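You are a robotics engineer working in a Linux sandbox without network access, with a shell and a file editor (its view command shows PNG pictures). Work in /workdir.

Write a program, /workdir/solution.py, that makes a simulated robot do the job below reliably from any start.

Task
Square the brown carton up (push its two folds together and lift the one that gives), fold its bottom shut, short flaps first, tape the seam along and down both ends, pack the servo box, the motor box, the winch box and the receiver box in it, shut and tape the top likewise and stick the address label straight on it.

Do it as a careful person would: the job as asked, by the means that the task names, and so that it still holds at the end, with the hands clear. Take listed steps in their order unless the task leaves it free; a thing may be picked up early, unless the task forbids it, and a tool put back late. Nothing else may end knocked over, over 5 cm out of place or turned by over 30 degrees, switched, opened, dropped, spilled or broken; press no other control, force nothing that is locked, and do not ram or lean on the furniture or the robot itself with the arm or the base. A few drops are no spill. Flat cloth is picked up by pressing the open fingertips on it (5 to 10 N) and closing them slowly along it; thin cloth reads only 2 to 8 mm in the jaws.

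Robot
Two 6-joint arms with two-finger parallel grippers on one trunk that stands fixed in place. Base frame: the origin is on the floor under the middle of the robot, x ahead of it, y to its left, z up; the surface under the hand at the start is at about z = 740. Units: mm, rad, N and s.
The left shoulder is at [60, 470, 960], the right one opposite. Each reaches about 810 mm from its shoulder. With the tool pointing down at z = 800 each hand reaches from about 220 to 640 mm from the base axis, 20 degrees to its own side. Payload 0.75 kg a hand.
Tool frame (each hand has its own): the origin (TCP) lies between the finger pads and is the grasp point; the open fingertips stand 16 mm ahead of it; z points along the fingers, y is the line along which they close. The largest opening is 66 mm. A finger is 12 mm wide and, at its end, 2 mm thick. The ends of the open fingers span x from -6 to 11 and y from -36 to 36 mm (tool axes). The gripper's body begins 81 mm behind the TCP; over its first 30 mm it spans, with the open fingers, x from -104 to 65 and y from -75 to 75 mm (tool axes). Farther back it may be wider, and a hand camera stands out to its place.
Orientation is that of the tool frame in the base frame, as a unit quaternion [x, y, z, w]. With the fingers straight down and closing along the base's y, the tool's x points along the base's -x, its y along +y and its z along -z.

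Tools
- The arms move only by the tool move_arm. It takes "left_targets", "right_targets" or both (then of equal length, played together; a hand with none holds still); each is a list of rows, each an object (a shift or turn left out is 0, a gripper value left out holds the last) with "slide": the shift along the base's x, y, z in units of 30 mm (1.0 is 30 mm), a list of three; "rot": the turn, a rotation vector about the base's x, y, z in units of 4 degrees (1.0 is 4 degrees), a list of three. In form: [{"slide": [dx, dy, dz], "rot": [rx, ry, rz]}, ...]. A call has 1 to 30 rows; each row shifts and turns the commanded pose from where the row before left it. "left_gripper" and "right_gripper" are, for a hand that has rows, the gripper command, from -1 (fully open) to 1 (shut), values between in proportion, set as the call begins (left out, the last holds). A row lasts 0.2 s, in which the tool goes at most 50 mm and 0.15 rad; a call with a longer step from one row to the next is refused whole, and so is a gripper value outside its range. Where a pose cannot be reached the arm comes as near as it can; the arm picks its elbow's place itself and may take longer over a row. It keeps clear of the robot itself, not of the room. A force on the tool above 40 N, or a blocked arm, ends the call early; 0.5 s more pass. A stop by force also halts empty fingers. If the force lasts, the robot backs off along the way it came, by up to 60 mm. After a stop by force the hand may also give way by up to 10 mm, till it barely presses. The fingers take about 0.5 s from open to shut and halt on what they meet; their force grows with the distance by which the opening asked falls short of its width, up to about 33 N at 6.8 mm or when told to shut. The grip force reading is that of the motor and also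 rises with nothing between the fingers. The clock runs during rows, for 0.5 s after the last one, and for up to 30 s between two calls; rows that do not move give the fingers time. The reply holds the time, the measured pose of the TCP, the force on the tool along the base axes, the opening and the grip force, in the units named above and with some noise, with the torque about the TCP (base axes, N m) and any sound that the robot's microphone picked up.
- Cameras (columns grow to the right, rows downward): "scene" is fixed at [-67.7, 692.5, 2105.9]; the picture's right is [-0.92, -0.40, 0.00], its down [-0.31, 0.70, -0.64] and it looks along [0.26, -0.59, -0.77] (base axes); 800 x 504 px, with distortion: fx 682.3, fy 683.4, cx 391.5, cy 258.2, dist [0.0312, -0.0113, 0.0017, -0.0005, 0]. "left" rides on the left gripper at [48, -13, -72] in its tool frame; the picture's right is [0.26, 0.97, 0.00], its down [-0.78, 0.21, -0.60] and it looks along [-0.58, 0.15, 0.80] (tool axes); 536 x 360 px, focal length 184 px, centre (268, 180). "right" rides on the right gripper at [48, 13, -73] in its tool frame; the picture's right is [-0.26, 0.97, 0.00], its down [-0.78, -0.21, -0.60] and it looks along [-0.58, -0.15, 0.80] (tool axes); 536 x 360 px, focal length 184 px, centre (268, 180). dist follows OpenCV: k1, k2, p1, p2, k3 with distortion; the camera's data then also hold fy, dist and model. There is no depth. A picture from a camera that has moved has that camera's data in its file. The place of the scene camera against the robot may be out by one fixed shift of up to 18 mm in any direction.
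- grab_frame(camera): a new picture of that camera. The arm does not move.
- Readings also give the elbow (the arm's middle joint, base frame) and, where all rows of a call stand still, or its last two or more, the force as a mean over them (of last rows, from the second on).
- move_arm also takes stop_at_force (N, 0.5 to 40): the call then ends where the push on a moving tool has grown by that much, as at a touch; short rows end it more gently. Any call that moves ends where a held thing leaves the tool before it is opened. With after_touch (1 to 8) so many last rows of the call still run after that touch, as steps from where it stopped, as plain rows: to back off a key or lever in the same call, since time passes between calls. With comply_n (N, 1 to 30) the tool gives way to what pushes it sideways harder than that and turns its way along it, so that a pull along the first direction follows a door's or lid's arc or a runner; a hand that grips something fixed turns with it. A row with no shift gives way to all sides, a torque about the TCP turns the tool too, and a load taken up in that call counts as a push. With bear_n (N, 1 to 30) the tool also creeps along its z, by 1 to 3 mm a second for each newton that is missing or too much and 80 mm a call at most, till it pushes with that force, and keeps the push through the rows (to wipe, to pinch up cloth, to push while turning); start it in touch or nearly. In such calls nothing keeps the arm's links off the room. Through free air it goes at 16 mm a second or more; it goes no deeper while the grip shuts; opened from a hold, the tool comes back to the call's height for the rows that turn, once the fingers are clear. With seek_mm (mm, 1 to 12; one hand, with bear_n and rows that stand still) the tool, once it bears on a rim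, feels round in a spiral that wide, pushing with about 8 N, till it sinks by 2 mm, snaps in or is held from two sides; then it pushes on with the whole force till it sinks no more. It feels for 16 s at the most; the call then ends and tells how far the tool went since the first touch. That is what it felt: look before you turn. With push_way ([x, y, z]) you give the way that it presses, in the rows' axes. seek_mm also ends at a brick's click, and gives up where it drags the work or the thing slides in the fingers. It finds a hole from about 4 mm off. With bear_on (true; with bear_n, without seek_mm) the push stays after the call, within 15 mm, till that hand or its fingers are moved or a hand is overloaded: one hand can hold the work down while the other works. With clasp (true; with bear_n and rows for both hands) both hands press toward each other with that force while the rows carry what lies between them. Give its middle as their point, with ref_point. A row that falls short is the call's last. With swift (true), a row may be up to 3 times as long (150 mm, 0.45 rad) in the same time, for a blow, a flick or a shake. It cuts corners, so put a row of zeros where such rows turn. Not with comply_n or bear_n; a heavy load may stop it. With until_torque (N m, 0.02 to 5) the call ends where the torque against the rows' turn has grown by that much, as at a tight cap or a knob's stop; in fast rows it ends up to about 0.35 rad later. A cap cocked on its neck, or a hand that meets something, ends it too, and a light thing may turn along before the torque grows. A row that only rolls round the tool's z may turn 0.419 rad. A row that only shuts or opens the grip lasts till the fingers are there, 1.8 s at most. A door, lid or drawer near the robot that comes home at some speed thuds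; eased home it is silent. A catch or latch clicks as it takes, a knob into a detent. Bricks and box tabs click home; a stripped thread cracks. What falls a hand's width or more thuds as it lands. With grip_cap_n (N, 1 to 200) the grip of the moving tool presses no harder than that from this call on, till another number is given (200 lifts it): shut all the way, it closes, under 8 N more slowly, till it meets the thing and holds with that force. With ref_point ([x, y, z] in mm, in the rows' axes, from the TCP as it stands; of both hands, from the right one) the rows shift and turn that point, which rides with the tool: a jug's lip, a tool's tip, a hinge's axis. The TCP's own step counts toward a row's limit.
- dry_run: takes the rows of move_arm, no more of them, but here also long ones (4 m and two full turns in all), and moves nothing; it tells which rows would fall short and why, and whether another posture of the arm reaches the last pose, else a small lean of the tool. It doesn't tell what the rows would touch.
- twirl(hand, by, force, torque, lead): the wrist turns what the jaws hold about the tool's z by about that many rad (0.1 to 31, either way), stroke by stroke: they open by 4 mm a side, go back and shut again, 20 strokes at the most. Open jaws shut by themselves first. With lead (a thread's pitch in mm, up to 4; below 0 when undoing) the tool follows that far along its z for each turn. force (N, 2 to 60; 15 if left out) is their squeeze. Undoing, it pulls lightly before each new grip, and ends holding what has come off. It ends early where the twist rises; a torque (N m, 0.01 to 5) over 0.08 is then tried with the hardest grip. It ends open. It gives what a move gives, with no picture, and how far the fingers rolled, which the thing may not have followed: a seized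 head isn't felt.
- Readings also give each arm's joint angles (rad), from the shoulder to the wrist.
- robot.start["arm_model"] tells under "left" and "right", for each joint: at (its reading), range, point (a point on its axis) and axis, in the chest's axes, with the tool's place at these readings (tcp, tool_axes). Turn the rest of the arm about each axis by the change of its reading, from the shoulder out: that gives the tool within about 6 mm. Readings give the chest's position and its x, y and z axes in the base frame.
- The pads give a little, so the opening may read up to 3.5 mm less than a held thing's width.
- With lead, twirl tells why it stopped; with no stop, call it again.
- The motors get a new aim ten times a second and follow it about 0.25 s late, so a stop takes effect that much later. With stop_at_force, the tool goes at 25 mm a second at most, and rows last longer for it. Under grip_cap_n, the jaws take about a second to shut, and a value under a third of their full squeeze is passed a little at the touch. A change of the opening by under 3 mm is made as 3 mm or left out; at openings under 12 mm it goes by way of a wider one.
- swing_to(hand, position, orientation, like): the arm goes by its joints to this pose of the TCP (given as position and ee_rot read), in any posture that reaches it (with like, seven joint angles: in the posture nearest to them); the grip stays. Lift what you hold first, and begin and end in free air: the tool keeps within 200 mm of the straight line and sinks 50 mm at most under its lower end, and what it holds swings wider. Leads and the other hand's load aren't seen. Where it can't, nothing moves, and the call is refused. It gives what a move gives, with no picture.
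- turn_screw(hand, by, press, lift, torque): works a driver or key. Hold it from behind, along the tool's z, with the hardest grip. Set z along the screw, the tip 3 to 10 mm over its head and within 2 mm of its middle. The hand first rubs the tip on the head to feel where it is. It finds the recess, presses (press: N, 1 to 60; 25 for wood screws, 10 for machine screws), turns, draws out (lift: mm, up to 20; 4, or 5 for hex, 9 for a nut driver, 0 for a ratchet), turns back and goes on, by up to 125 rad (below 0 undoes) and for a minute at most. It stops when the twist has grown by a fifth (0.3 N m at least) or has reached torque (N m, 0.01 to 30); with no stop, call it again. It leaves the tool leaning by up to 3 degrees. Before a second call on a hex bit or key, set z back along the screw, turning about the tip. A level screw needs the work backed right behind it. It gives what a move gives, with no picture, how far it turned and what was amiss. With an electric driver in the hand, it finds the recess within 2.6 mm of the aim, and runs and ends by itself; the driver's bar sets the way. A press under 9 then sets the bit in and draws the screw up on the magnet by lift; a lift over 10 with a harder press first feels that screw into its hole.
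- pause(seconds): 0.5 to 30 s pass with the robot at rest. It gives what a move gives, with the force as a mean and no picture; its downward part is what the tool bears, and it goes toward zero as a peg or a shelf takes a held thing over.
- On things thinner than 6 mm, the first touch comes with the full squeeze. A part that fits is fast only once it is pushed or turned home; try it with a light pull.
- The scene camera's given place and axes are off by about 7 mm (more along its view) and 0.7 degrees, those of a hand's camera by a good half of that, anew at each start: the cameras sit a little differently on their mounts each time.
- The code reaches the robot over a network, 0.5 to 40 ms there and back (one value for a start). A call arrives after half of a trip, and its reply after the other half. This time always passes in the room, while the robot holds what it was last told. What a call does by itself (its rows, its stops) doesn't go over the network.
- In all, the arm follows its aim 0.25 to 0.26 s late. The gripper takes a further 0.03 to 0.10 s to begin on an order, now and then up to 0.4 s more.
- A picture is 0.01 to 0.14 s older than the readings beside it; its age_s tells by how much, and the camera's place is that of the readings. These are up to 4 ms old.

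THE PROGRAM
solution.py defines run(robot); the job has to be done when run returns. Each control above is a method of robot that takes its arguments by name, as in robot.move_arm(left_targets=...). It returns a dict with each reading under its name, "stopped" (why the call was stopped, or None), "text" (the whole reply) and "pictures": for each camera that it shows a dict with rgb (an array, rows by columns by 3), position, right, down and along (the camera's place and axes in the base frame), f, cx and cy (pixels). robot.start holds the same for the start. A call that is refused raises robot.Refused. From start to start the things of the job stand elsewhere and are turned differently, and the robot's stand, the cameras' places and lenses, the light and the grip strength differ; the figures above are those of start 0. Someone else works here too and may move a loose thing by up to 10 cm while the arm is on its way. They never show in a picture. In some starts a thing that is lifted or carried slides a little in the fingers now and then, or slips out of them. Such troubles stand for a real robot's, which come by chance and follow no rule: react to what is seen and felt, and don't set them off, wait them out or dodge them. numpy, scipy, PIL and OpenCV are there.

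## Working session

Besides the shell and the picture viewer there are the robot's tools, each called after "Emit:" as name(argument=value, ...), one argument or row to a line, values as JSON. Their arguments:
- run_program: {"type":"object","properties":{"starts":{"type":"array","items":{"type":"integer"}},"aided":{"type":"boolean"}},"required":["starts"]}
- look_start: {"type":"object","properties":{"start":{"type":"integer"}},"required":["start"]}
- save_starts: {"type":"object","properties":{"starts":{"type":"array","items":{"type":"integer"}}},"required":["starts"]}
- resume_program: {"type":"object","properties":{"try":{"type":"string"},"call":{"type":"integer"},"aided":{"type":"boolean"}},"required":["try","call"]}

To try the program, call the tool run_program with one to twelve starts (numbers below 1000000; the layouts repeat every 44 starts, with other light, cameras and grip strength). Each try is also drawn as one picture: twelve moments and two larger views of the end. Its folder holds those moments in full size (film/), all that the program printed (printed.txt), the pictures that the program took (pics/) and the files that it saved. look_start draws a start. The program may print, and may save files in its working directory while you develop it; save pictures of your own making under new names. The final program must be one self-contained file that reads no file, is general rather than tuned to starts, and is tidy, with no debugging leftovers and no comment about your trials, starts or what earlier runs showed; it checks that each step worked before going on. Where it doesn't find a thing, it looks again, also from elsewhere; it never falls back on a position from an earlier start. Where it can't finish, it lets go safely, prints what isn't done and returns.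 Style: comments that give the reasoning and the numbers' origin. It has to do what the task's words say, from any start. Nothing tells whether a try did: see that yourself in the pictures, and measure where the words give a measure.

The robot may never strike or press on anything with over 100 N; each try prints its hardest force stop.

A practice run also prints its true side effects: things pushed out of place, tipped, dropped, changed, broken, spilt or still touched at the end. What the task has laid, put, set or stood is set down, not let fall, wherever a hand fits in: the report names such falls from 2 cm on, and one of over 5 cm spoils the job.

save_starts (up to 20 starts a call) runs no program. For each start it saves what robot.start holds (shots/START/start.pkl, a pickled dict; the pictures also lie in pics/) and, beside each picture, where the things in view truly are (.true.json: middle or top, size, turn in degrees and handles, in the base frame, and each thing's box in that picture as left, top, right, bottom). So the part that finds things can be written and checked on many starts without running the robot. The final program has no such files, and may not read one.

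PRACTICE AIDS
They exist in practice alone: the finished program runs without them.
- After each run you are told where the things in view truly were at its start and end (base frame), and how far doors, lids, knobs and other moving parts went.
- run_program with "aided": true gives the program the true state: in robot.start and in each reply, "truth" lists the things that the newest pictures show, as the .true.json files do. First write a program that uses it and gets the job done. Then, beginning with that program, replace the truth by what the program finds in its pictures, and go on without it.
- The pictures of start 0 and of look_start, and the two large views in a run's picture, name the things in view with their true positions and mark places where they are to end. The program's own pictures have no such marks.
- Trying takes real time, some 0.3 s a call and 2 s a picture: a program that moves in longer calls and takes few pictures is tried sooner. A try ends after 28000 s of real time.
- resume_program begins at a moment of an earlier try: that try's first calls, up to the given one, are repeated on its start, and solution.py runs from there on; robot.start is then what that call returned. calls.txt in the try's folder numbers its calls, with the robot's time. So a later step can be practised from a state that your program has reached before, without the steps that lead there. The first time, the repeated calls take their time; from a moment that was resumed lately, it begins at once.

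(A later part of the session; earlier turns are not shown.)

```bash
cd /workdir; cat t10.py; python lg.py 100/14 | grep -n -E "run_tape|check_tape" | cut -c1-120; python lg.py 100/17 | grep -E "run_tape|check_tape" | cut -c1-120
```

```text
# roller path in the rim frame for calls a..b, by the joints and the last held estimate
import sys; sys.path.insert(0,'src'); from lib import *
for spec in sys.argv[1:]:
    run,a,b=spec.split(':'); R=Rec(run); a,b=int(a),int(b)
    r=[r for r in R.seen if r[1]<a][-1]; job=pickle.loads(r[5]); K=job.carton.rim; h=job.held['tape gun'][1]; print(spec,'held',I(h.p),I(turn_of(h.R@gun_grip(0).R)/RAD))
    for r in R.all:
        if r[0]=='call' and a<=r[1]<=b and 'right_targets' in r[2]:
            _,n,arg,rep,H,st=r
            def d(P): G=K.inv()@P@h; return I(G(ROLLER)),round(np.arctan2(-G.R[2,0],G.R[0,0])/RAD)
            print(n,len(arg['right_targets']),arg.get('bear_n',''),'goal',*d(H['right'][3]),'got',*d(H['right'][4]),'F',I(K.R.T@rep['right_wrist_force']),'w%.1f'%rep['right_gripper_width'],'L',I(K.local(H['left'][4](TIP))),*[l for l in rep['text'].split('\n') if l.startswith(('heard','stopped'))])
15:249 run_tape
22:317 check_tape
27:359 run_tape
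34:429 check_tape
58:836 run_tape
66:901 check_tape; 918 hold_seam; 929 take_gun
68:941 run_tape
76:1004 check_tape
277 run_tape
348 check_tape
397 run_tape
468 check_tape
878 run_tape
950 check_tape
```

```bash
cd /workdir; python t10.py 100/14:260:300 100/14:846:885 100/14:951:988 100/17:289:330 100/17:890:932 | cut -c1-190 | sed 's/heard: //' 
```

```text
100/14:260:300 held [48,-18,-6] [0,5,0]
260 4  goal [139,0,19] 120 got [136,0,13] 121 F [2,1,-12] w21.7 L [-95,-3,5]
261 1  goal [139,0,19] 120 got [138,0,20] 120 F [11,8,-8] w21.7 L [-95,-3,6]
262 21  goal [105,0,17] 86 got [103,0,20] 86 F [8,9,-7] w21.7 L [-95,-3,5]
263 7 5.5 goal [105,0,14] 86 got [104,2,19] 86 F [0,-1,6] w21.7 L [-95,-3,5]
264 6 5.5 goal [65,-2,14] 86 got [67,2,19] 85 F [7,7,5] w21.7 L [-95,-3,5] rip
265 7 5.5 goal [20,-3,14] 86 got [22,1,19] 85 F [6,8,6] w21.7 L [-95,-3,5] rip
266 6 5.5 goal [-20,-5,14] 86 got [-18,1,19] 85 F [5,8,8] w21.7 L [-95,-3,5] rip
277 8 5.5 goal [-70,-6,14] 86 got [-67,1,20] 85 F [2,8,7] w21.7 L [-58,57,8] rip
278 8 5.5 goal [-122,-7,14] 86 got [-128,-1,7] 87 F [-1,-1,0] w21.7 L [-59,56,7] rip
279 3  goal [-128,-1,25] 87 got [-125,-4,11] 86 F [-3,2,-13] w21.7 L [-59,56,7]
280 8  goal [-128,0,19] 70 got [-128,-2,18] 70 F [5,-10,-5] w21.7 L [-59,56,8]
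281 14  goal [-140,0,14] 45 got [-140,0,14] 46 F [7,-8,-3] w21.7 L [-59,56,9]
282 10  goal [-139,0,-2] 30 got [-140,-1,-1] 30 F [7,-9,-1] w21.7 L [-59,56,9]
283 10 5.5 goal [-136,0,-2] 30 got [-130,0,-11] 30 F [-12,8,-10] w22.3 L [-59,56,9] rip
284 11 5.5 goal [-136,0,-34] 30 got [-118,0,-36] 31 F [-6,1,2] w23.6 L [-59,56,9] rip
285 7 4 goal [-136,0,-34] 40 got [-114,0,-40] 40 F [-11,9,-12] w23.9 L [-59,56,9] snap
286 3  goal [-132,0,-40] 40 got [-123,-2,-31] 40 F [6,-7,0] w23.9 L [-59,56,9]
287 6  goal [-166,0,-38] 55 got [-165,-1,-42] 54 F [0,1,-14] w23.6 L [-59,56,9]
288 1  goal [-166,0,-38] 55 got [-165,0,-38] 55 F [-7,9,-9] w23.6 L [-59,56,9]
289 12  goal [-176,0,40] 55 got [-179,0,39] 55 F [-3,2,-11] w23.6 L [-59,56,9]
290 8  goal [-176,0,110] 75 got [-178,3,112] 75 F [-2,1,-10] w22.0 L [-59,56,8]
291 1  goal [-176,0,110] 75 got [-179,3,117] 76 F [-5,12,-1] w22.0 L [-59,56,8]
292 1  goal [-176,0,110] 75 got [-176,1,110] 75 F [-5,12,0] w21.7 L [-59,56,8]
299 30  goal [396,-127,64] -7 got [398,-129,65] -5 F [0,1,0] w21.7 L [-59,55,85]
300 4  goal [395,-207,-23] 2 got [392,-209,-25] 3 F [1,1,-1] w21.7 L [-59,55,85]
100/14:846:885 held [48,-18,-7] [0,7,0]
846 18 5 goal [137,3,5] 130 got [122,2,1] 127 F [14,6,-13] w22.9 L [-91,-8,2] rip, snap, rip, rip
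847 3  goal [140,2,1] 127 got [127,3,16] 129 F [-9,-6,0] w22.3 L [-91,-8,2]
848 4  goal [140,1,19] 120 got [134,-1,16] 121 F [10,8,-12] w21.7 L [-91,-8,2]
849 1  goal [140,1,19] 120 got [137,0,17] 120 F [4,4,-12] w21.7 L [-91,-8,2]
850 1  goal [140,1,19] 120 got [141,0,19] 120 F [-1,-1,-9] w21.7 L [-91,-8,2]
851 21  goal [105,1,19] 86 got [104,0,19] 87 F [8,9,-10] w21.7 L [-91,-8,3]
852 7 5.5 goal [105,1,16] 86 got [106,5,17] 85 F [1,-1,7] w21.7 L [-91,-8,3] rip
853 6 5.5 goal [65,-3,16] 86 got [73,5,17] 85 F [7,7,6] w21.7 L [-91,-8,3] rip
854 7 5.5 goal [20,-7,16] 86 got [27,4,17] 84 F [5,8,8] w21.7 L [-91,-8,3] rip
855 6 5.5 goal [-20,-10,16] 86 got [-15,2,17] 85 F [5,7,5] w21.7 L [-91,-8,3] rip
862 8 5.5 goal [-70,-11,16] 86 got [-67,2,17] 86 F [3,7,7] w21.7 L [-57,58,5] rip, rip
863 8 5.5 goal [-122,-12,16] 86 got [-130,-5,3] 87 F [-1,-3,0] w21.7 L [-56,58,5] rip
864 3  goal [-130,-5,21] 87 got [-125,-9,9] 86 F [-3,-1,-13] w21.7 L [-56,58,5]
865 9  goal [-128,1,20] 70 got [-125,0,20] 70 F [4,-7,-1] w21.7 L [-55,58,6]
866 14  goal [-141,1,15] 45 got [-140,0,14] 45 F [7,-7,0] w21.7 L [-55,58,5]
867 9  goal [-140,1,-1] 30 got [-139,2,-1] 30 F [7,-7,1] w21.7 L [-55,58,5]
868 10 5.5 goal [-137,1,-1] 30 got [-129,1,-8] 31 F [-11,8,-12] w22.3 L [-55,58,5]
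869 11 5.5 goal [-137,1,-33] 30 got [-123,6,-31] 32 F [-5,2,2] w23.2 L [-55,58,4] snap, rip
870 7 4 goal [-137,-4,-33] 40 got [-114,-4,-38] 41 F [-9,7,-16] w23.6 L [-54,58,4] snap, rip, snap
871 3  goal [-132,-4,-38] 41 got [-123,-5,-31] 40 F [5,-8,0] w23.9 L [-54,58,4]
872 6  goal [-166,1,-37] 55 got [-163,0,-37] 54 F [2,0,-14] w23.6 L [-54,59,4]
873 12  goal [-176,1,41] 55 got [-179,2,41] 55 F [0,0,-14] w23.2 L [-54,59,4]
874 8  goal [-176,1,111] 75 got [-180,6,113] 75 F [-1,1,-12] w22.0 L [-53,59,4]
875 1  goal [-176,1,111] 75 got [-180,5,118] 76 F [-7,11,-6] w22.0 L [-53,59,4]
876 1  goal [-176,1,111] 75 got [-175,0,110] 75 F [-6,9,-5] w22.0 L [-53,59,4]
883 30  goal [412,-179,84] 0 got [414,-180,85] 1 F [-10,-1,-3] w21.7 L [-50,60,83]
884 2  goal [415,-210,60] 2 got [417,-211,59] 2 F [2,2,1] w21.7 L [-50,60,83]
885 1  goal [415,-210,60] 2 got [415,-213,56] 2 F [11,2,-7] w21.7 L [-50,60,83]
100/14:951:988 held [48,-18,-5] [0,6,0]
951 4  goal [140,1,20] 120 got [137,0,17] 121 F [12,8,-11] w21.7 L [-77,-2,4]
952 1  goal [140,1,20] 120 got [139,0,16] 120 F [11,10,-11] w21.7 L [-77,-2,4]
953 21  goal [105,1,19] 86 got [105,-1,20] 86 F [9,9,-10] w21.7 L [-77,-2,4]
954 7 5.5 goal [105,1,16] 86 got [106,3,16] 85 F [1,0,6] w21.7 L [-77,-2,4] rip
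955 6 5.5 goal [65,-2,16] 86 got [73,6,17] 84 F [7,6,5] w21.7 L [-77,-2,4] rip
956 7 5.5 goal [20,-7,16] 86 got [27,1,16] 84 F [7,7,4] w21.7 L [-77,-2,4] rip
957 6 5.5 goal [-20,-8,16] 86 got [-14,3,17] 85 F [5,8,6] w21.7 L [-77,-2,4] rip
965 8 5.5 goal [-70,-11,16] 86 got [-63,2,16] 85 F [5,9,10] w21.7 L [-56,57,3] rip, rip
966 8 5.5 goal [-122,-13,16] 86 got [-126,-3,8] 87 F [-2,-5,1] w21.7 L [-56,57,2] rip
967 3  goal [-126,-3,26] 87 got [-121,-10,10] 86 F [0,1,-12] w21.7 L [-56,57,2]
968 9  goal [-128,1,20] 70 got [-127,-1,19] 70 F [4,-10,-3] w21.7 L [-55,57,3]
969 15  goal [-141,1,16] 45 got [-143,0,14] 45 F [7,-9,0] w21.7 L [-55,57,3]
970 9  goal [-140,1,-1] 30 got [-139,-1,-2] 30 F [5,-6,1] w21.7 L [-55,57,3]
971 10 5.5 goal [-137,1,-1] 30 got [-127,4,-10] 31 F [-9,5,-8] w22.6 L [-55,57,3] rip
972 11 5.5 goal [-137,-3,-33] 30 got [-117,0,-35] 31 F [-5,0,2] w23.6 L [-54,57,4] rip, snap, rip
973 7 4 goal [-137,-2,-33] 40 got [-111,-2,-38] 41 F [-9,7,-16] w23.9 L [-54,57,3] rip, snap
974 3  goal [-129,-2,-38] 41 got [-119,-2,-31] 40 F [5,-7,-2] w23.9 L [-54,57,3]
975 6  goal [-167,1,-37] 55 got [-165,0,-35] 54 F [1,0,-15] w23.2 L [-54,57,3]
976 12  goal [-177,1,41] 55 got [-181,2,40] 56 F [0,1,-13] w23.2 L [-54,57,3]
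977 8  goal [-176,1,111] 75 got [-179,4,115] 75 F [-2,2,-12] w21.7 L [-54,57,3]
978 1  goal [-176,1,111] 75 got [-179,4,117] 76 F [-6,12,-4] w21.7 L [-54,57,3]
979 1  goal [-176,1,111] 75 got [-174,1,112] 75 F [-6,12,-5] w21.7 L [-54,57,3]
980 1  goal [-176,1,111] 75 got [-175,0,110] 75 F [-2,3,-10] w21.7 L [-54,57,3]
987 30  goal [412,-214,56] 3 got [413,-215,56] 5 F [-11,-1,-2] w21.7 L [-55,57,75]
988 1  goal [412,-214,56] 3 got [415,-216,55] 3 F [11,1,-6] w21.7 L [-55,57,75]
100/17:289:330 held [46,-19,-12] [0,12,0]
289 1  goal [139,0,18] 120 got [138,-2,16] 120 F [0,0,-11] w21.8 L [-83,-11,6]
290 21  goal [105,0,17] 86 got [103,0,20] 86 F [10,10,-7] w21.8 L [-83,-11,5]
291 7 5.5 goal [105,0,14] 86 got [105,2,15] 86 F [1,1,6] w21.8 L [-83,-11,5] snap, rip
292 6 5.5 goal [65,-2,14] 86 got [71,3,15] 84 F [8,7,7] w21.8 L [-83,-10,5] rip
293 7 5.5 goal [20,-4,14] 86 got [27,2,14] 84 F [8,7,6] w21.8 L [-83,-10,5] rip
294 6 5.5 goal [-20,-6,14] 86 got [-14,1,15] 84 F [6,6,6] w21.8 L [-83,-10,5] rip
304 8 5.5 goal [-70,-7,14] 86 got [-64,1,15] 85 F [5,7,8] w21.8 L [-65,57,5] rip, rip
305 8 5.5 goal [-122,-8,14] 86 got [-123,-4,9] 86 F [-2,1,1] w21.8 L [-64,58,4] rip
306 3  goal [-123,-4,27] 86 got [-123,-11,9] 85 F [0,2,-13] w21.8 L [-64,58,4]
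307 9  goal [-128,0,18] 70 got [-128,0,19] 70 F [3,-10,-7] w21.8 L [-64,58,6]
308 14  goal [-140,0,14] 45 got [-142,0,15] 45 F [5,-8,-2] w21.8 L [-64,57,5]
309 9  goal [-139,0,-2] 30 got [-140,1,-2] 30 F [4,-4,1] w21.8 L [-65,58,5]
310 10 5.5 goal [-136,0,-2] 30 got [-122,3,-3] 31 F [-11,9,-12] w22.6 L [-65,58,5] rip
311 11 5.5 goal [-136,-3,-34] 30 got [-111,-2,-34] 32 F [-7,1,3] w23.8 L [-65,58,4] rip
312 7 4 goal [-136,-1,-34] 40 got [-106,-1,-37] 41 F [-10,8,-11] w24.2 L [-64,58,6] snap
313 3  goal [-124,-1,-37] 41 got [-112,-4,-31] 40 F [3,-8,-4] w24.2 L [-64,58,6]
314 6  goal [-166,0,-38] 55 got [-162,-1,-38] 54 F [0,0,-12] w24.2 L [-64,58,6]
315 12  goal [-176,0,40] 55 got [-178,1,39] 55 F [0,1,-12] w24.2 L [-65,58,5]
316 1  goal [-176,0,40] 55 got [-179,2,42] 55 F [-6,10,-6] w24.2 L [-64,58,5]
317 1  goal [-176,0,40] 55 got [-175,-1,40] 55 F [-7,10,-8] w24.2 L [-64,58,5]
318 8  goal [-176,0,110] 75 got [-177,3,112] 75 F [-2,2,-12] w23.0 L [-64,58,5]
319 1  goal [-176,0,110] 75 got [-178,1,115] 76 F [-5,11,-3] w23.0 L [-64,58,5]
320 1  goal [-176,0,110] 75 got [-177,-1,110] 75 F [-3,9,-1] w23.0 L [-64,58,5]
328 30  goal [454,-112,137] -6 got [460,-114,132] -4 F [-13,-4,-5] w22.6 L [-63,57,79]
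329 9  goal [497,-334,-29] 4 got [500,-336,-38] 5 F [-13,3,-3] w22.2 L [-64,57,78]
330 1  goal [497,-334,-29] 4 got [497,-334,-41] 5 F [15,-2,-7] w22.2 L [-64,57,79]
100/17:890:932 held [47,-18,-8] [0,10,0]
890 1  goal [139,0,19] 120 got [139,0,18] 120 F [13,7,-11] w21.8 L [-87,-8,2]
891 21  goal [105,0,18] 86 got [102,0,19] 87 F [10,9,-10] w21.8 L [-87,-8,1]
892 7 5.5 goal [105,0,15] 86 got [108,4,16] 85 F [0,2,5] w21.8 L [-87,-8,1] rip
893 6 5.5 goal [65,-4,15] 86 got [77,3,15] 83 F [8,7,7] w21.8 L [-87,-8,1] rip
894 7 5.5 goal [20,-8,15] 86 got [30,2,15] 84 F [8,5,6] w21.8 L [-87,-8,1] rip
895 6 5.5 goal [-20,-10,15] 86 got [-10,0,15] 84 F [7,7,6] w21.8 L [-87,-8,1] rip
906 8 5.5 goal [-70,-10,15] 86 got [-58,3,16] 84 F [6,6,9] w21.8 L [-57,55,3] rip
907 8 5.5 goal [-122,-13,15] 86 got [-112,1,16] 84 F [5,6,6] w21.8 L [-57,54,2] rip, rip
908 3  goal [-112,1,34] 84 got [-121,-10,12] 85 F [1,4,-14] w21.8 L [-56,54,2]
909 9  goal [-128,0,18] 70 got [-130,-4,18] 70 F [2,-9,-4] w21.8 L [-56,54,1]
910 14  goal [-140,0,14] 45 got [-142,-2,15] 45 F [4,-8,0] w21.8 L [-56,54,2]
911 9  goal [-139,0,-2] 30 got [-140,0,-2] 30 F [4,-6,2] w21.8 L [-56,54,2]
912 10 5.5 goal [-136,0,-2] 30 got [-126,2,-10] 31 F [-9,4,-6] w22.6 L [-55,54,2] rip
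913 11 5.5 goal [-136,-2,-34] 30 got [-117,7,-33] 32 F [-9,2,3] w23.4 L [-55,54,2] rip, snap, rip
914 7 4 goal [-136,-9,-34] 40 got [-111,-6,-37] 42 F [-8,7,-17] w24.2 L [-55,54,2] rip, snap
915 3  goal [-129,-6,-37] 42 got [-114,-11,-37] 40 F [3,-5,-6] w24.2 L [-55,54,2]
916 6  goal [-166,0,-38] 55 got [-165,0,-35] 54 F [2,-1,-11] w24.2 L [-55,54,2]
917 11  goal [-176,0,40] 55 got [-180,1,42] 55 F [2,0,-15] w24.2 L [-55,53,3]
918 1  goal [-176,0,40] 55 got [-180,3,43] 55 F [-5,9,-8] w24.2 L [-55,53,2]
919 1  goal [-176,0,40] 55 got [-175,0,40] 55 F [-5,7,-9] w24.2 L [-55,53,2]
920 8  goal [-176,0,110] 75 got [-175,1,110] 75 F [-2,1,-13] w23.0 L [-55,53,2]
921 1  goal [-176,0,110] 75 got [-176,2,113] 75 F [-3,11,-6] w23.0 L [-55,53,2]
922 1  goal [-176,0,110] 75 got [-176,1,112] 75 F [-4,12,-4] w23.0 L [-55,53,2]
923 1  goal [-176,0,110] 75 got [-175,0,111] 75 F [2,-9,-7] w23.0 L [-55,53,2]
924 1  goal [-176,0,110] 75 got [-176,0,112] 75 F [4,-7,-2] w23.0 L [-55,53,2]
932 30  goal [455,-153,167] -1 got [454,-154,162] -1 F [-13,-3,-4] w23.0 L [-57,55,82]
```

```bash
cd /workdir; for r in 100/17 100/14 097/3 097/11; do python lg.py $r -a | grep -E "gun" | cut -c1-150; done; cat vw.py
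```

```text
259 take_gun
 265 gun slr 280/85%/1.3 [510,-617,769] y34 | err[-2,-1,0] y0
 277 gun sr 143/55%/2.7! [520,-660,950] y-40 held[46,-19,-12][0,12,0] | err[-8,-11,9] y1
 282 gun sl 105/38%/3.1! [666,-393,936] y142 held[46,-19,-12][0,12,0] | err[-8,-16,-2] y-4
325 put_gun_back
 327 gun sr 47/2%/7.3! [292,-100,1185] y-38 held[46,-19,-12][0,12,0] | err[-5,-19,8] y9
 335 gun sr 153/65%/2.5! [529,-651,938] y-38 held[51,-17,5][0,9,2] | err[-3,-2,4] y1
 346 gun slr 230/85%/1.3 [518,-617,769] y35 | err[-2,-1,0] y-0
377 take_gun
 384 gun slr 278/83%/1.3 [518,-617,769] y35 | err[-2,-1,0] y-0
 397 gun sr 151/66%/2.0! [532,-659,945] y-39 held[47,-18,-6][0,10,0] | err[-2,0,0] y-1
 402 gun sl 98/58%/2.9! [673,-389,937] y142 held[47,-18,-6][0,10,0] | err[2,-4,1] y0
444 put_gun_back
 446 gun sr 57/9%/6.7! [294,-100,1185] y-38 held[47,-18,-6][0,10,0] | err[4,-5,13] y7
 455 gun sr 144/70%/2.1! [536,-661,946] y-39 held[54,-17,-4][0,8,2] | err[-2,2,0] y-0
 466 gun slr 226/86%/1.4 [523,-614,769] y36 | err[-3,-1,0] y-1
860 take_gun
 865 gun sr 262/84%/1.3 [523,-614,769] y37 | err[-3,-2,0] y-0
 878 gun sr 151/65%/2.0! [537,-659,947] y-38 held[47,-18,-8][0,10,0] | err[-2,0,0] y-0
 883 gun sl 90/52%/3.0! [679,-390,855] y144 held[47,-18,-8][0,10,0] | err[2,-4,0] y-0
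929 put_gun_back
 931 gun sr 73/4%/4.9! [298,-106,1108] y-34 held[47,-18,-8][0,10,0] | err[3,-6,10] y-9
 937 gun sr 186/73%/2.1! [545,-654,941] y-32 held[53,-17,2][0,0,2] | err[-2,2,0] y-0
 948 gun slr 229/89%/1.4 [524,-614,769] y38 | err[-2,-2,0] y-1
232 take_gun
 238 gun slr 190/87%/1.4 [467,-441,769] y11 | err[-3,1,0] y0
 249 gun sr 185/75%/1.7! [469,-454,945] y-20 held[48,-18,-6][0,5,0] | err[-2,2,2] y0
 254 gun sl 59/53%/3.1! [637,-327,935] y143 held[48,-18,-6][0,5,0] | err[2,-2,1] y0
296 put_gun_back
 298 gun sr 195/76%/1.9 [258,-45,1179] y-30 held[54,-17,-4][0,4,2] | err[0,-1,3] y-1
 305 gun slr 186/67%/2.0! [474,-462,949] y-26 held[54,-17,-6][0,5,2] | err[-3,1,1] y0
 314 gun slr 190/91%/1.4 [473,-440,769] y12 | err[-4,1,0] y-0
345 take_gun
 350 gun slr 189/88%/1.4 [473,-441,769] y12 | err[-3,1,0] y0
 359 gun sr 184/75%/1.7! [477,-454,945] y-20 held[48,-18,-5][0,6,0] | err[-3,1,1] y0
 363 gun sl 60/57%/3.1! [641,-332,936] y145 held[48,-18,-5][0,6,0] | err[1,-3,1] y1
407 put_gun_back
 409 gun sr 194/77%/1.9 [259,-55,1180] y-30 held[55,-18,-4][0,5,1] | err[1,-2,3] y-1
 416 gun slr 200/66%/2.0! [482,-460,948] y-25 held[55,-17,-4][0,4,1] | err[-3,0,1] y-1
 426 gun slr 205/93%/1.4 [479,-442,769] y13 | err[-3,1,0] y1
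823 take_gun
 828 gun sr 230/91%/1.3 [480,-442,769] y12 | err[-3,1,0] y0
 836 gun sr 183/73%/1.7! [483,-457,946] y-21 held[48,-18,-7][0,7,0] | err[-3,0,1] y-0
 841 gun sl 81/60%/2.9! [634,-314,853] y145 held[49,-18,-6][0,7,0] | err[1,-1,0] y1
880 put_gun_back
 882 gun sr 210/73%/2.1! [254,-33,1098] y-28 held[54,-17,-5][0,5,2] | err[1,-1,3] y-4
 889 gun slr 173/73%/2.0! [488,-461,948] y-24 held[55,-17,-4][0,3,2] | err[-2,0,1] y-1
 898 gun slr 277/91%/1.3 [484,-441,769] y13 | err[-3,1,0] y0
929 take_gun
 933 gun slr 220/91%/1.3 [484,-441,769] y13 | err[-3,1,0] y0
 941 gun slr 229/71%/1.7! [487,-456,946] y-21 held[48,-18,-5][0,6,0] | err[-2,0,1] y-1
 945 gun sl 108/69%/2.5! [638,-315,853] y145 held[49,-18,-5][0,6,0] | err[0,-1,-1] y1
984 put_gun_back
 986 gun sr 220/76%/1.9 [253,-39,1099] y-30 held[54,-18,-4][0,5,1] | err[0,-1,2] y-3
 992 gun sr 173/74%/1.9! [492,-461,948] y-24 held[55,-17,-4][0,4,1] | err[-3,1,1] y-0
 1001 gun slr 252/93%/1.3 [491,-443,769] y14 | err[-3,1,0] y1
216 take_gun
 223 gun slr 203/86%/1.3 [447,-447,769] y15 | err[-4,1,0] y-1
 235 gun sr 210/79%/1.7 [453,-463,946] y-18 held[49,-18,-5][0,4,1] | err[-4,1,2] y-1
 240 gun sl 64/77%/3.3 [594,-329,936] y142 held[49,-18,-7][0,4,0] | err[-1,-4,1] y0
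279 put_gun_back
 281 gun sr 181/76%/2.0 [218,-38,1184] y-38 held[52,-16,-6][0,4,3] | err[0,-3,1] y-2
 287 gun slr 228/76%/1.9 [451,-470,950] y-25 held[51,-17,-7][0,5,2] | err[-4,1,2] y-1
 295 gun slr 161/99%/1.3 [445,-453,769] y10 | err[-3,2,0] y0
721 take_gun
 727 gun sr 181/94%/1.3 [445,-453,769] y10 | err[-3,2,0] y0
 736 gun sr 199/75%/1.8 [447,-467,948] y-21 held[47,-18,-7][0,7,0] | err[-4,1,2] y-1
 740 gun sl 53/75%/3.4 [596,-325,856] y143 held[47,-18,-9][0,7,0] | err[-2,-3,2] y1
787 put_gun_back
 789 gun sr 169/74%/2.0! [221,-34,1100] y-43 held[50,-17,-9][0,8,2] | err[1,-2,1] y-4
 795 gun sr 202/84%/1.9 [447,-471,949] y-25 held[49,-16,-9][0,9,3] | err[-3,0,2] y-1
 805 gun slr 178/97%/1.3 [441,-457,769] y7 | err[-4,2,0] y0
835 take_gun
 839 gun slr 168/89%/1.4 [441,-457,769] y7 | err[-4,1,0] y0
 850 gun slr 244/71%/1.8! [443,-469,948] y-21 held[48,-18,-8][0,7,1] | err[-3,1,2] y-0
 854 gun sl 86/84%/2.6 [599,-332,854] y144 held[48,-18,-10][0,8,1] | err[-1,-4,1] y2
894 put_gun_back
 896 gun sr 174/74%/2.0! [225,-42,1103] y-35 held[51,-16,-8][0,8,3] | err[0,-2,1] y-5
 902 gun sr 214/85%/1.8 [442,-472,947] y-24 held[51,-16,-8][0,6,3] | err[-3,0,1] y-1
 912 gun slr 167/90%/1.3 [442,-460,769] y5 | err[-4,1,0] y-0
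254 take_gun
 260 gun slr 231/87%/1.4 [509,-510,769] y16 | err[-3,1,0] y0
 269 gun sr 129/80%/2.0 [512,-536,946] y-33 held[48,-19,-3][0,5,0] | err[-3,1,0] y-1
 274 gun sl 66/64%/3.2! [676,-331,936] y141 held[49,-19,-4][0,4,0] | err[1,-3,-2] y0
314 put_gun_back
 316 gun sr 156/74%/2.3! [301,-41,1184] y-39 held[52,-16,-4][0,5,3] | err[3,0,1] y-4
 323 gun slr 134/82%/2.2 [512,-542,947] y-37 held[52,-17,-1][0,2,2] | err[-3,1,-1] y-1
 333 gun slr 176/91%/1.4 [512,-513,769] y16 | err[-3,0,0] y-1
744 take_gun
 749 gun sr 197/90%/1.4 [512,-513,769] y16 | err[-3,0,0] y-1
 758 gun sr 145/79%/1.9 [519,-491,948] y-20 held[49,-19,-6][0,6,0] | err[-3,1,0] y-0
 763 gun sl 65/69%/3.2! [680,-320,855] y143 held[49,-19,-7][0,6,0] | err[1,-3,-2] y-0
808 put_gun_back
 810 gun sr 143/72%/2.4! [300,-36,1101] y-36 held[53,-16,-7][0,6,3] | err[3,-1,2] y-4
 816 gun slr 130/72%/2.4! [518,-553,951] y-41 held[59,-17,-10][0,8,2] | err[-4,2,0] y-1
 825 gun slr 240/88%/1.4 [522,-511,769] y16 | err[-4,0,0] y-1
# vw.py run:call[:k] ... [raw] : the views of a track record with the fitted model
import sys; sys.path.insert(0,'src'); from lib import *
ims=[]; raw='raw' in sys.argv; cams=[a[1:] for a in sys.argv if a[0]=='+']
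for a in [a for a in sys.argv[1:] if ':' in a]:
    run,n,*k=a.split(':'); R=Rec(run); job,name,views=R.at(int(n),int(k[0]) if k else 0)
    m=job.track(name,views,8,True); thing=job.guess(name,8); things=job.things(name)+[thing]
    for v in views:
        if cams and v.name[0] not in cams[0]: continue
        if raw:
            im=R.shot(v.call)[1]['rgb'][:,:,::-1].copy()
            if v.name=='scene':
                c=v.pixels(job.pose(name).p).astype(int); x=int(np.clip(c[0]-134,0,532)); y=int(np.clip(c[1]-90,0,324)); im=cv2.resize(im[y:y+180,x:x+268],None,fx=2,fy=2,interpolation=cv2.INTER_CUBIC)
            cv2.putText(im,f'{run} {v.call} {v.name}',(4,14),0,.5,(0,255,255)); ims.append(im)
        else: ims.append(draw(v,things,[thing],2 if v.name=='scene' else 1,crop=(536,360),tag=f'{run} {v.call} {v.name} {m.part:.2f}'))
sheet(ims,3 if len(ims)!=4 else 2)
```

```bash
cd /workdir; python vw.py 100/17:277 100/17:397 100/17:402:1; cat src/p5_eye.py | sed -n 95,333p
```

```text
            ideal, real = ([[self.f, 0, self.centre[0]], [0, fy, self.centre[1]], [0, 0, 1]] for fy in (self.f, picture['fy']))
            rgb = cv2.undistort(rgb, np.array(real), np.array(picture['dist'], float), None, np.array(ideal))
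        self.image = (rgb / grey @ CHANNELS.T).astype(np.float32)
        self.camera, self.unknowns = camera, list(unknowns)
        self.clear = np.zeros(rgb.shape[:2], np.float32)      # 0 where the robot is in the way
        self.clear[3:-3, 3:-3] = 1

    def frozen(self):
        """The same view with the camera taken as known."""
        view, camera = copy(self), self.camera()
        view.camera, view.unknowns = lambda: camera, []
        return view

    def pixels(self, points, camera=None):
        local = (camera or self.camera()).local(points)
        return self.f * local[..., :2] / np.maximum(local[..., 2:], 1) + self.centre

    def blank(self, image, points, camera, grow=0):
        """Sets all within the outline round these points to 0."""
        outline = cv2.convexHull(np.clip(self.pixels(points, camera), -5000, 5000).round().astype(np.int32))
        cv2.fillConvexPoly(image, outline, 0)
        cv2.polylines(image, [outline], True, 0, 2 * grow + 1)

    def hide_balls(self, balls):
        camera = self.camera()
        ring = np.array([rz(a)[0] for a in np.arange(8) * np.pi / 4]) * 1.1
        for *middle, radius in balls[camera.local(balls[:, :3])[:, 2] > balls[:, 3]]:
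            self.blank(self.clear, middle + ring @ frame(middle - camera.p, x=camera.R[:, 0]).T * (radius + 3), camera)

    def likeness(self, paint):
        """How much each pixel has this colour, from 0 to 1. Glare makes colours paler."""
        image = cv2.blur(self.image, (3, 3))
        seen, own = tint(image), (LOOKS[paint, 1:] / LOOKS[paint, 0]).astype(np.float32)
        if not own.any():
            return np.clip(image[..., 0] / LOOKS[paint, 0], 0, 1) ** 2 * (np.abs(seen).sum(-1) < 0.25)
        strength = np.linalg.norm(own)
        nearest = np.clip(seen @ own / strength ** 2, 0.75, 1.25)[..., None] * own
        return np.exp(-((seen - nearest) ** 2).sum(-1) / (0.02 + 0.22 * strength) ** 2)

    def cast(self, things, pixels):
        """Depth, solid (or -1) and face normal of what shows at these pixels."""
        camera = self.camera()
        rays = np.column_stack([(pixels - self.centre) / self.f, np.ones(len(pixels))]) @ np.linalg.inv(camera.R)
        depth, which, normal = np.full(len(rays), np.inf), np.full(len(rays), -1), np.zeros((len(rays), 3))
        solids = [pair for thing in things for pair in zip(thing.solids, thing.poses())]
        for k, (solid, pose) in enumerate(solids):
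            normals = solid.planes[:, :3] @ pose.R.T
            slope = normals @ rays.T + 1e-12
            t = -(solid.planes[:, 3] + normals @ (camera.p - pose.p))[:, None] / slope
            entries = np.where(slope < 0, t, -np.inf)
            entry = entries.max(0)
            hit = (entry > 0) & (entry < depth) & (entry < np.where(slope > 0, t, np.inf).min(0))
            depth[hit], which[hit], normal[hit] = entry[hit], k, normals[entries[:, hit].argmax(0)]
        return depth, which, normal


def sampled(image, pixels):
    """The image between its pixels; 0 outside."""
    flat = np.clip(pixels.reshape(-1, 2), -9, 2000).astype(np.float32)
    flat = np.resize(flat, (len(flat) // 1000 + 1, 1000, 2))
    values = cv2.remap(image, flat, None, cv2.INTER_LINEAR).reshape(-1, *image.shape[2:])
    return values[:pixels[..., 0].size].reshape(pixels.shape[:-1] + image.shape[2:])


class Edges:
    """Points on those edges of the things that should show in a view, and how the picture changes across them."""

    def __init__(self, view, things, sought, reach):
        self.view, camera = view, view.camera()
        solids = [solid for thing in things for solid in thing.solids]
        self.owner = np.array([k for k, thing in enumerate(things) for _ in thing.solids])
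        R, p = stacked(things)
        index = np.concatenate([[k] * len(s.edges) for k, s in enumerate(solids) if things[self.owner[k]] in sought])
        ends = np.concatenate([s.edges for k, s in enumerate(solids) if things[self.owner[k]] in sought])
        # A point for every 6 pixels of an edge, but no nearer together than 4 mm.
        world = ends @ R[index].transpose(0, 2, 1) + p[index, None]
        apart_px = np.linalg.norm(np.diff(view.pixels(world), axis=1)[:, 0], axis=1)
        counts = np.minimum(apart_px / 6, np.linalg.norm(ends[:, 1] - ends[:, 0], axis=1) / 4).round().astype(int)
        edge = np.repeat(np.arange(len(ends)), counts)
        part = (np.arange(len(edge)) - np.repeat(np.cumsum(counts) - counts, counts) + 0.5) / counts[edge]
        self.solid, self.local = index[edge], ends[edge, 0] + part[:, None] * (ends[edge, 1] - ends[edge, 0])
        points = self.points(R, p)
        self.at, self.depth = view.pixels(points), camera.local(points)[:, 2]
        along = view.pixels(points + 0.01 * (world[edge, 1] - world[edge, 0])) - self.at
        # A step across is a pixel, or up to three where a thing is so near that a pixel is under 1.4 mm.
        self.across = along[:, ::-1] * (1, -1) / (np.linalg.norm(along, axis=1, keepdims=True) + 1e-9)
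        self.across *= np.clip(1.4 * view.f / np.maximum(self.depth, 20), 1, 3)[:, None]
        self.keep((self.depth > 20) & (sampled(view.clear, self.at) > 0.99))

        # What lies on either side tells whether an edge shows, and as a change of colour or of shade alone.
        here, a, b = (view.cast(things, self.at + side * self.across) for side in (0, -1.2, 1.2))
        paints = np.array([solid.paint for solid in solids] + [PAINT['table']])
        self.sides = np.stack([LOOKS[paints[a[1]]], LOOKS[paints[b[1]]]], axis=1)
        self.plain = paints[a[1]] == paints[b[1]]
        stepped = np.abs(np.minimum(a[0], 5000) - np.minimum(b[0], 5000)) > 15 + 0.05 * self.depth
        creased = (a[1] >= 0) & (b[1] >= 0) & (((a[2] * b[2]).sum(1) < 0.7) | stepped)
        self.keep((here[0] > self.depth - 2) & (~self.plain | creased & (reach < 8)))

        self.step = np.linalg.norm(self.across, axis=1)
        self.grain = view.f / self.depth / self.step      # steps to a millimetre
        self.offsets = np.arange(-reach, reach + 1.0)
        line = self.at[:, None] + np.arange(-reach - 2, reach + 3)[:, None] * self.across[:, None]
        beside = self.across[:, None, ::-1] * (1.5, -1.5)
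        profile = sum(sampled(view.image, line + k * beside) for k in (-1, 0, 1)) / 3
        light = np.clip((profile[:, 4:, 0] + profile[:, :-4, 0]) / 2, 0.35, 1.0)
        change = np.diff(self.sides, axis=1)[:, 0]
        change[np.abs(change[:, 1:]).sum(1) > 0.3, 0] = 0
        # The plain change places an edge best; that of the tint also shows where one side lies in shadow.
        coloured = np.maximum(part_of(slope(profile), change) / light,
                              0.8 * part_of(slope(tint(profile)), np.diff(tint(self.sides), axis=1)[:, 0]))
        self.strength = np.where(self.plain[:, None], np.abs(slope(profile)[..., 0]) * 2 / light, coloured)
        clear = sampled(view.clear, line)
        self.strength *= (clear[:, 4:] > 0.99) & (clear[:, :-4] > 0.99)

    def keep(self, wanted):
        for name in ('solid', 'local', 'at', 'depth', 'across', 'sides', 'plain'):
            if hasattr(self, name):
                setattr(self, name, getattr(self, name)[wanted])

    def points(self, R, p):
        return (R[self.solid] @ self.local[..., None])[..., 0] + p[self.solid]

    def place(self, R, p, camera):
        """How many steps across each point has moved since the picture was read."""
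        return ((self.view.pixels(self.points(R, p), camera) - self.at) * self.across).sum(1) / self.step ** 2

    def match(self, place, width):
        """How far each point is from the likeliest edge within about `width` steps, and how distinct that edge is."""
        before, peak, after = self.strength[:, :-2], self.strength[:, 1:-1], self.strength[:, 2:]
        miss = self.offsets[1:-1] + 0.5 * (before - after) / np.minimum(before + after - 2 * peak, -1e-6) - place[:, None]
        distinct = np.clip((peak - 0.12) / 0.35, 0, 1) * (peak >= before) * (peak > after)
        trust = distinct / (1 + (miss / width) ** 2) ** 2
        best = np.arange(len(miss)), (trust * np.sqrt(np.clip(peak, 0, 1))).argmax(1)
        return np.where(trust[best] > 0, miss[best], 0), trust[best]


class Match(namedtuple('Match', 'shown part doubt support')):
    """How many points of a thing's colour edges should show, what part of them does, by about how many mm
    (a degree counts as one) its pose may be off, and by how many points all its edges speak for it."""

    @property
    def score(self):
        return self.part * self.shown / (self.shown + 10)

    @property
    def sure(self):
        return self.part > 0.75 and self.shown > 20 and self.doubt < 4

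    @property
    def refuted(self):
        return self.shown > 25 and self.part < 0.6


def fit(views, things, sought, widths=(8, 4, 2, 1.2)):
    """Moves the sought things and the views' unknowns till the edges match, looking ever less far for them."""
    unknowns = list({id(u): u for u in [*sought, *(u for view in views for u in view.unknowns)]}.values())
    free = [(u, k) for u in unknowns for k in np.flatnonzero(u.spread)]
    columns = {id(u): [j for j, (owner, _) in enumerate(free) if owner is u] for u in unknowns}
    prior = np.array([u.spread[k] ** -2 for u, k in free])
    for width in widths:
        edges = [Edges(view, things, sought, int(2 * width + 2)) for view in views]
        for _ in range(4):
            normal, pull = np.diag(prior), -prior * [u.x[k] for u, k in free]
            R, p = stacked(things)
            moved = [pair for thing in sought for pair in thing.varied(lambda: stacked(things))]
            for edge in edges:
                view, camera = edge.view, edge.view.camera()
                place = edge.place(R, p, camera)
                miss, trust = edge.match(place, width)
                cameras = [c for u in view.unknowns for c in u.varied(view.camera)]
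                own = [j for u in [*sought, *view.unknowns] for j in columns[id(u)]]
                varied = [edge.place(*pair, camera) for pair in moved] + [edge.place(R, p, c) for c in cameras]
                J = (np.reshape(varied, (len(own), len(place))) - place) / LITTLE
                # Neighbouring points err alike, and the shapes are true to about a millimetre.
                weight = trust * np.where(edge.plain, 0.3, 1) / (0.5 + width + (1.5 * edge.grain) ** 2) / 2
                normal[np.ix_(own, own)] += J * weight @ J.T
                pull[own] += J @ (weight * miss)
            for (u, k), step in zip(free, np.linalg.solve(normal, pull)):
                u.x[k] += step
    R, p = stacked(things)
    tally = np.zeros((len(things), 3))
    for edge in edges:
        found = edge.match(edge.place(R, p, edge.view.camera()), 1.5 + edge.grain[:, None])[1] > 0.25
        # An edge of shade alone often fails to show, so its absence counts less.
        support = np.where(found, 1, np.where(edge.plain, -1, -1.5))
        np.add.at(tally, edge.owner[edge.solid], np.column_stack([~edge.plain, found & ~edge.plain, support]))
    variance = np.diag(np.linalg.inv(normal))
    return [Match(shown, found / max(shown, 1), np.sqrt(sum(variance[j] for j in columns[id(thing)] if free[j][1] < 6)), support)
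            for thing in sought for shown, found, support in [tally[things.index(thing)]]]


def search(views, others, thing, shifts, turns):
    """Tries the thing at all these shifts and turns about the upright. Gives it where its colour shows best,
    for each turn, the best first."""
    parts = [(solid, pose) for solid, pose in zip(thing.solids, thing.poses()) if solid.paint != PAINT['dark']]
    paints = {solid.paint for solid, _ in parts}
    rng = np.random.default_rng(0)
    inside = np.vstack([pose(rng.dirichlet([0.15] * len(solid.corners), 100 // len(parts)) @ solid.corners) for solid, pose in parts])
    middle = inside.mean(0)
    # The colour has to end where the thing does.
    rim = inside[ConvexHull(inside[:, :2]).vertices]
    outside = np.vstack([rim, (rim + np.roll(rim, 1, 0)) / 2])
    outside += 22 * (outside - middle) * (1, 1, 0) / np.linalg.norm((outside - middle)[:, :2], axis=1, keepdims=True)
    points = (np.vstack([inside, outside]) - middle).astype(np.float32)
    weights = np.r_[[1 / len(inside)] * len(inside), [-0.4 / len(outside)] * len(outside)]
    scores = np.zeros((len(turns), len(shifts)))
    for view in views:
        camera = view.camera()
        like = np.max([view.likeness(paint) for paint in paints], axis=0)
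        pro, contra = view.clear.copy(), view.clear.copy()
        for other in others:
            for solid, pose in zip(other.solids, other.poses()):
                corners = pose(solid.corners)
                if camera.local(corners)[:, 2].min() > 20:
                    if any(np.abs(LOOKS[solid.paint, 1:] - LOOKS[paint, 1:]).sum() < 0.15 for paint in paints):
                        view.blank(pro, corners, camera)
                    if np.linalg.norm(corners - camera.p, axis=1).min() < np.linalg.norm(middle - camera.p) - 40:
                        view.blank(contra, corners, camera)
        evidence = cv2.blur((like * pro - 0.5 * (1 - like) * contra).astype(np.float32), (3, 3))
        places = camera.local(middle + shifts).astype(np.float32)[:, None]
        for k, angle in enumerate(turns):
            local = places + points @ (rz(angle).T @ camera.R).astype(np.float32)
            scores[k] += sampled(evidence, view.f * local[..., :2] / np.maximum(local[..., 2:], 1) + view.centre.astype(np.float32)) @ weights
    return [thing.moved(placed(middle, rz(turns[k]), middle + shifts[scores[k].argmax()])) for k in np.argsort(-scores.max(1))]


def likeliest(views, others, candidates, widths=(8, 4, 2, 1.2), enough=0.9):
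    """Fits the candidates in turn till one matches well; gives the best match, and its thing."""
    fits = []
    for thing in candidates:
        fits.append((fit(views, others + [thing], [thing], widths)[0], thing))
        if fits[-1][0].score > enough:
            break
    return max(fits, key=lambda found: found[0].support)


def patch(x, y, step):
    """Shifts along the table, up to x and y either way."""
    return np.array([(u, v, 0) for u in np.arange(-(x // step), x // step + 1) for v in np.arange(-(y // step), y // step + 1)]) * step
```

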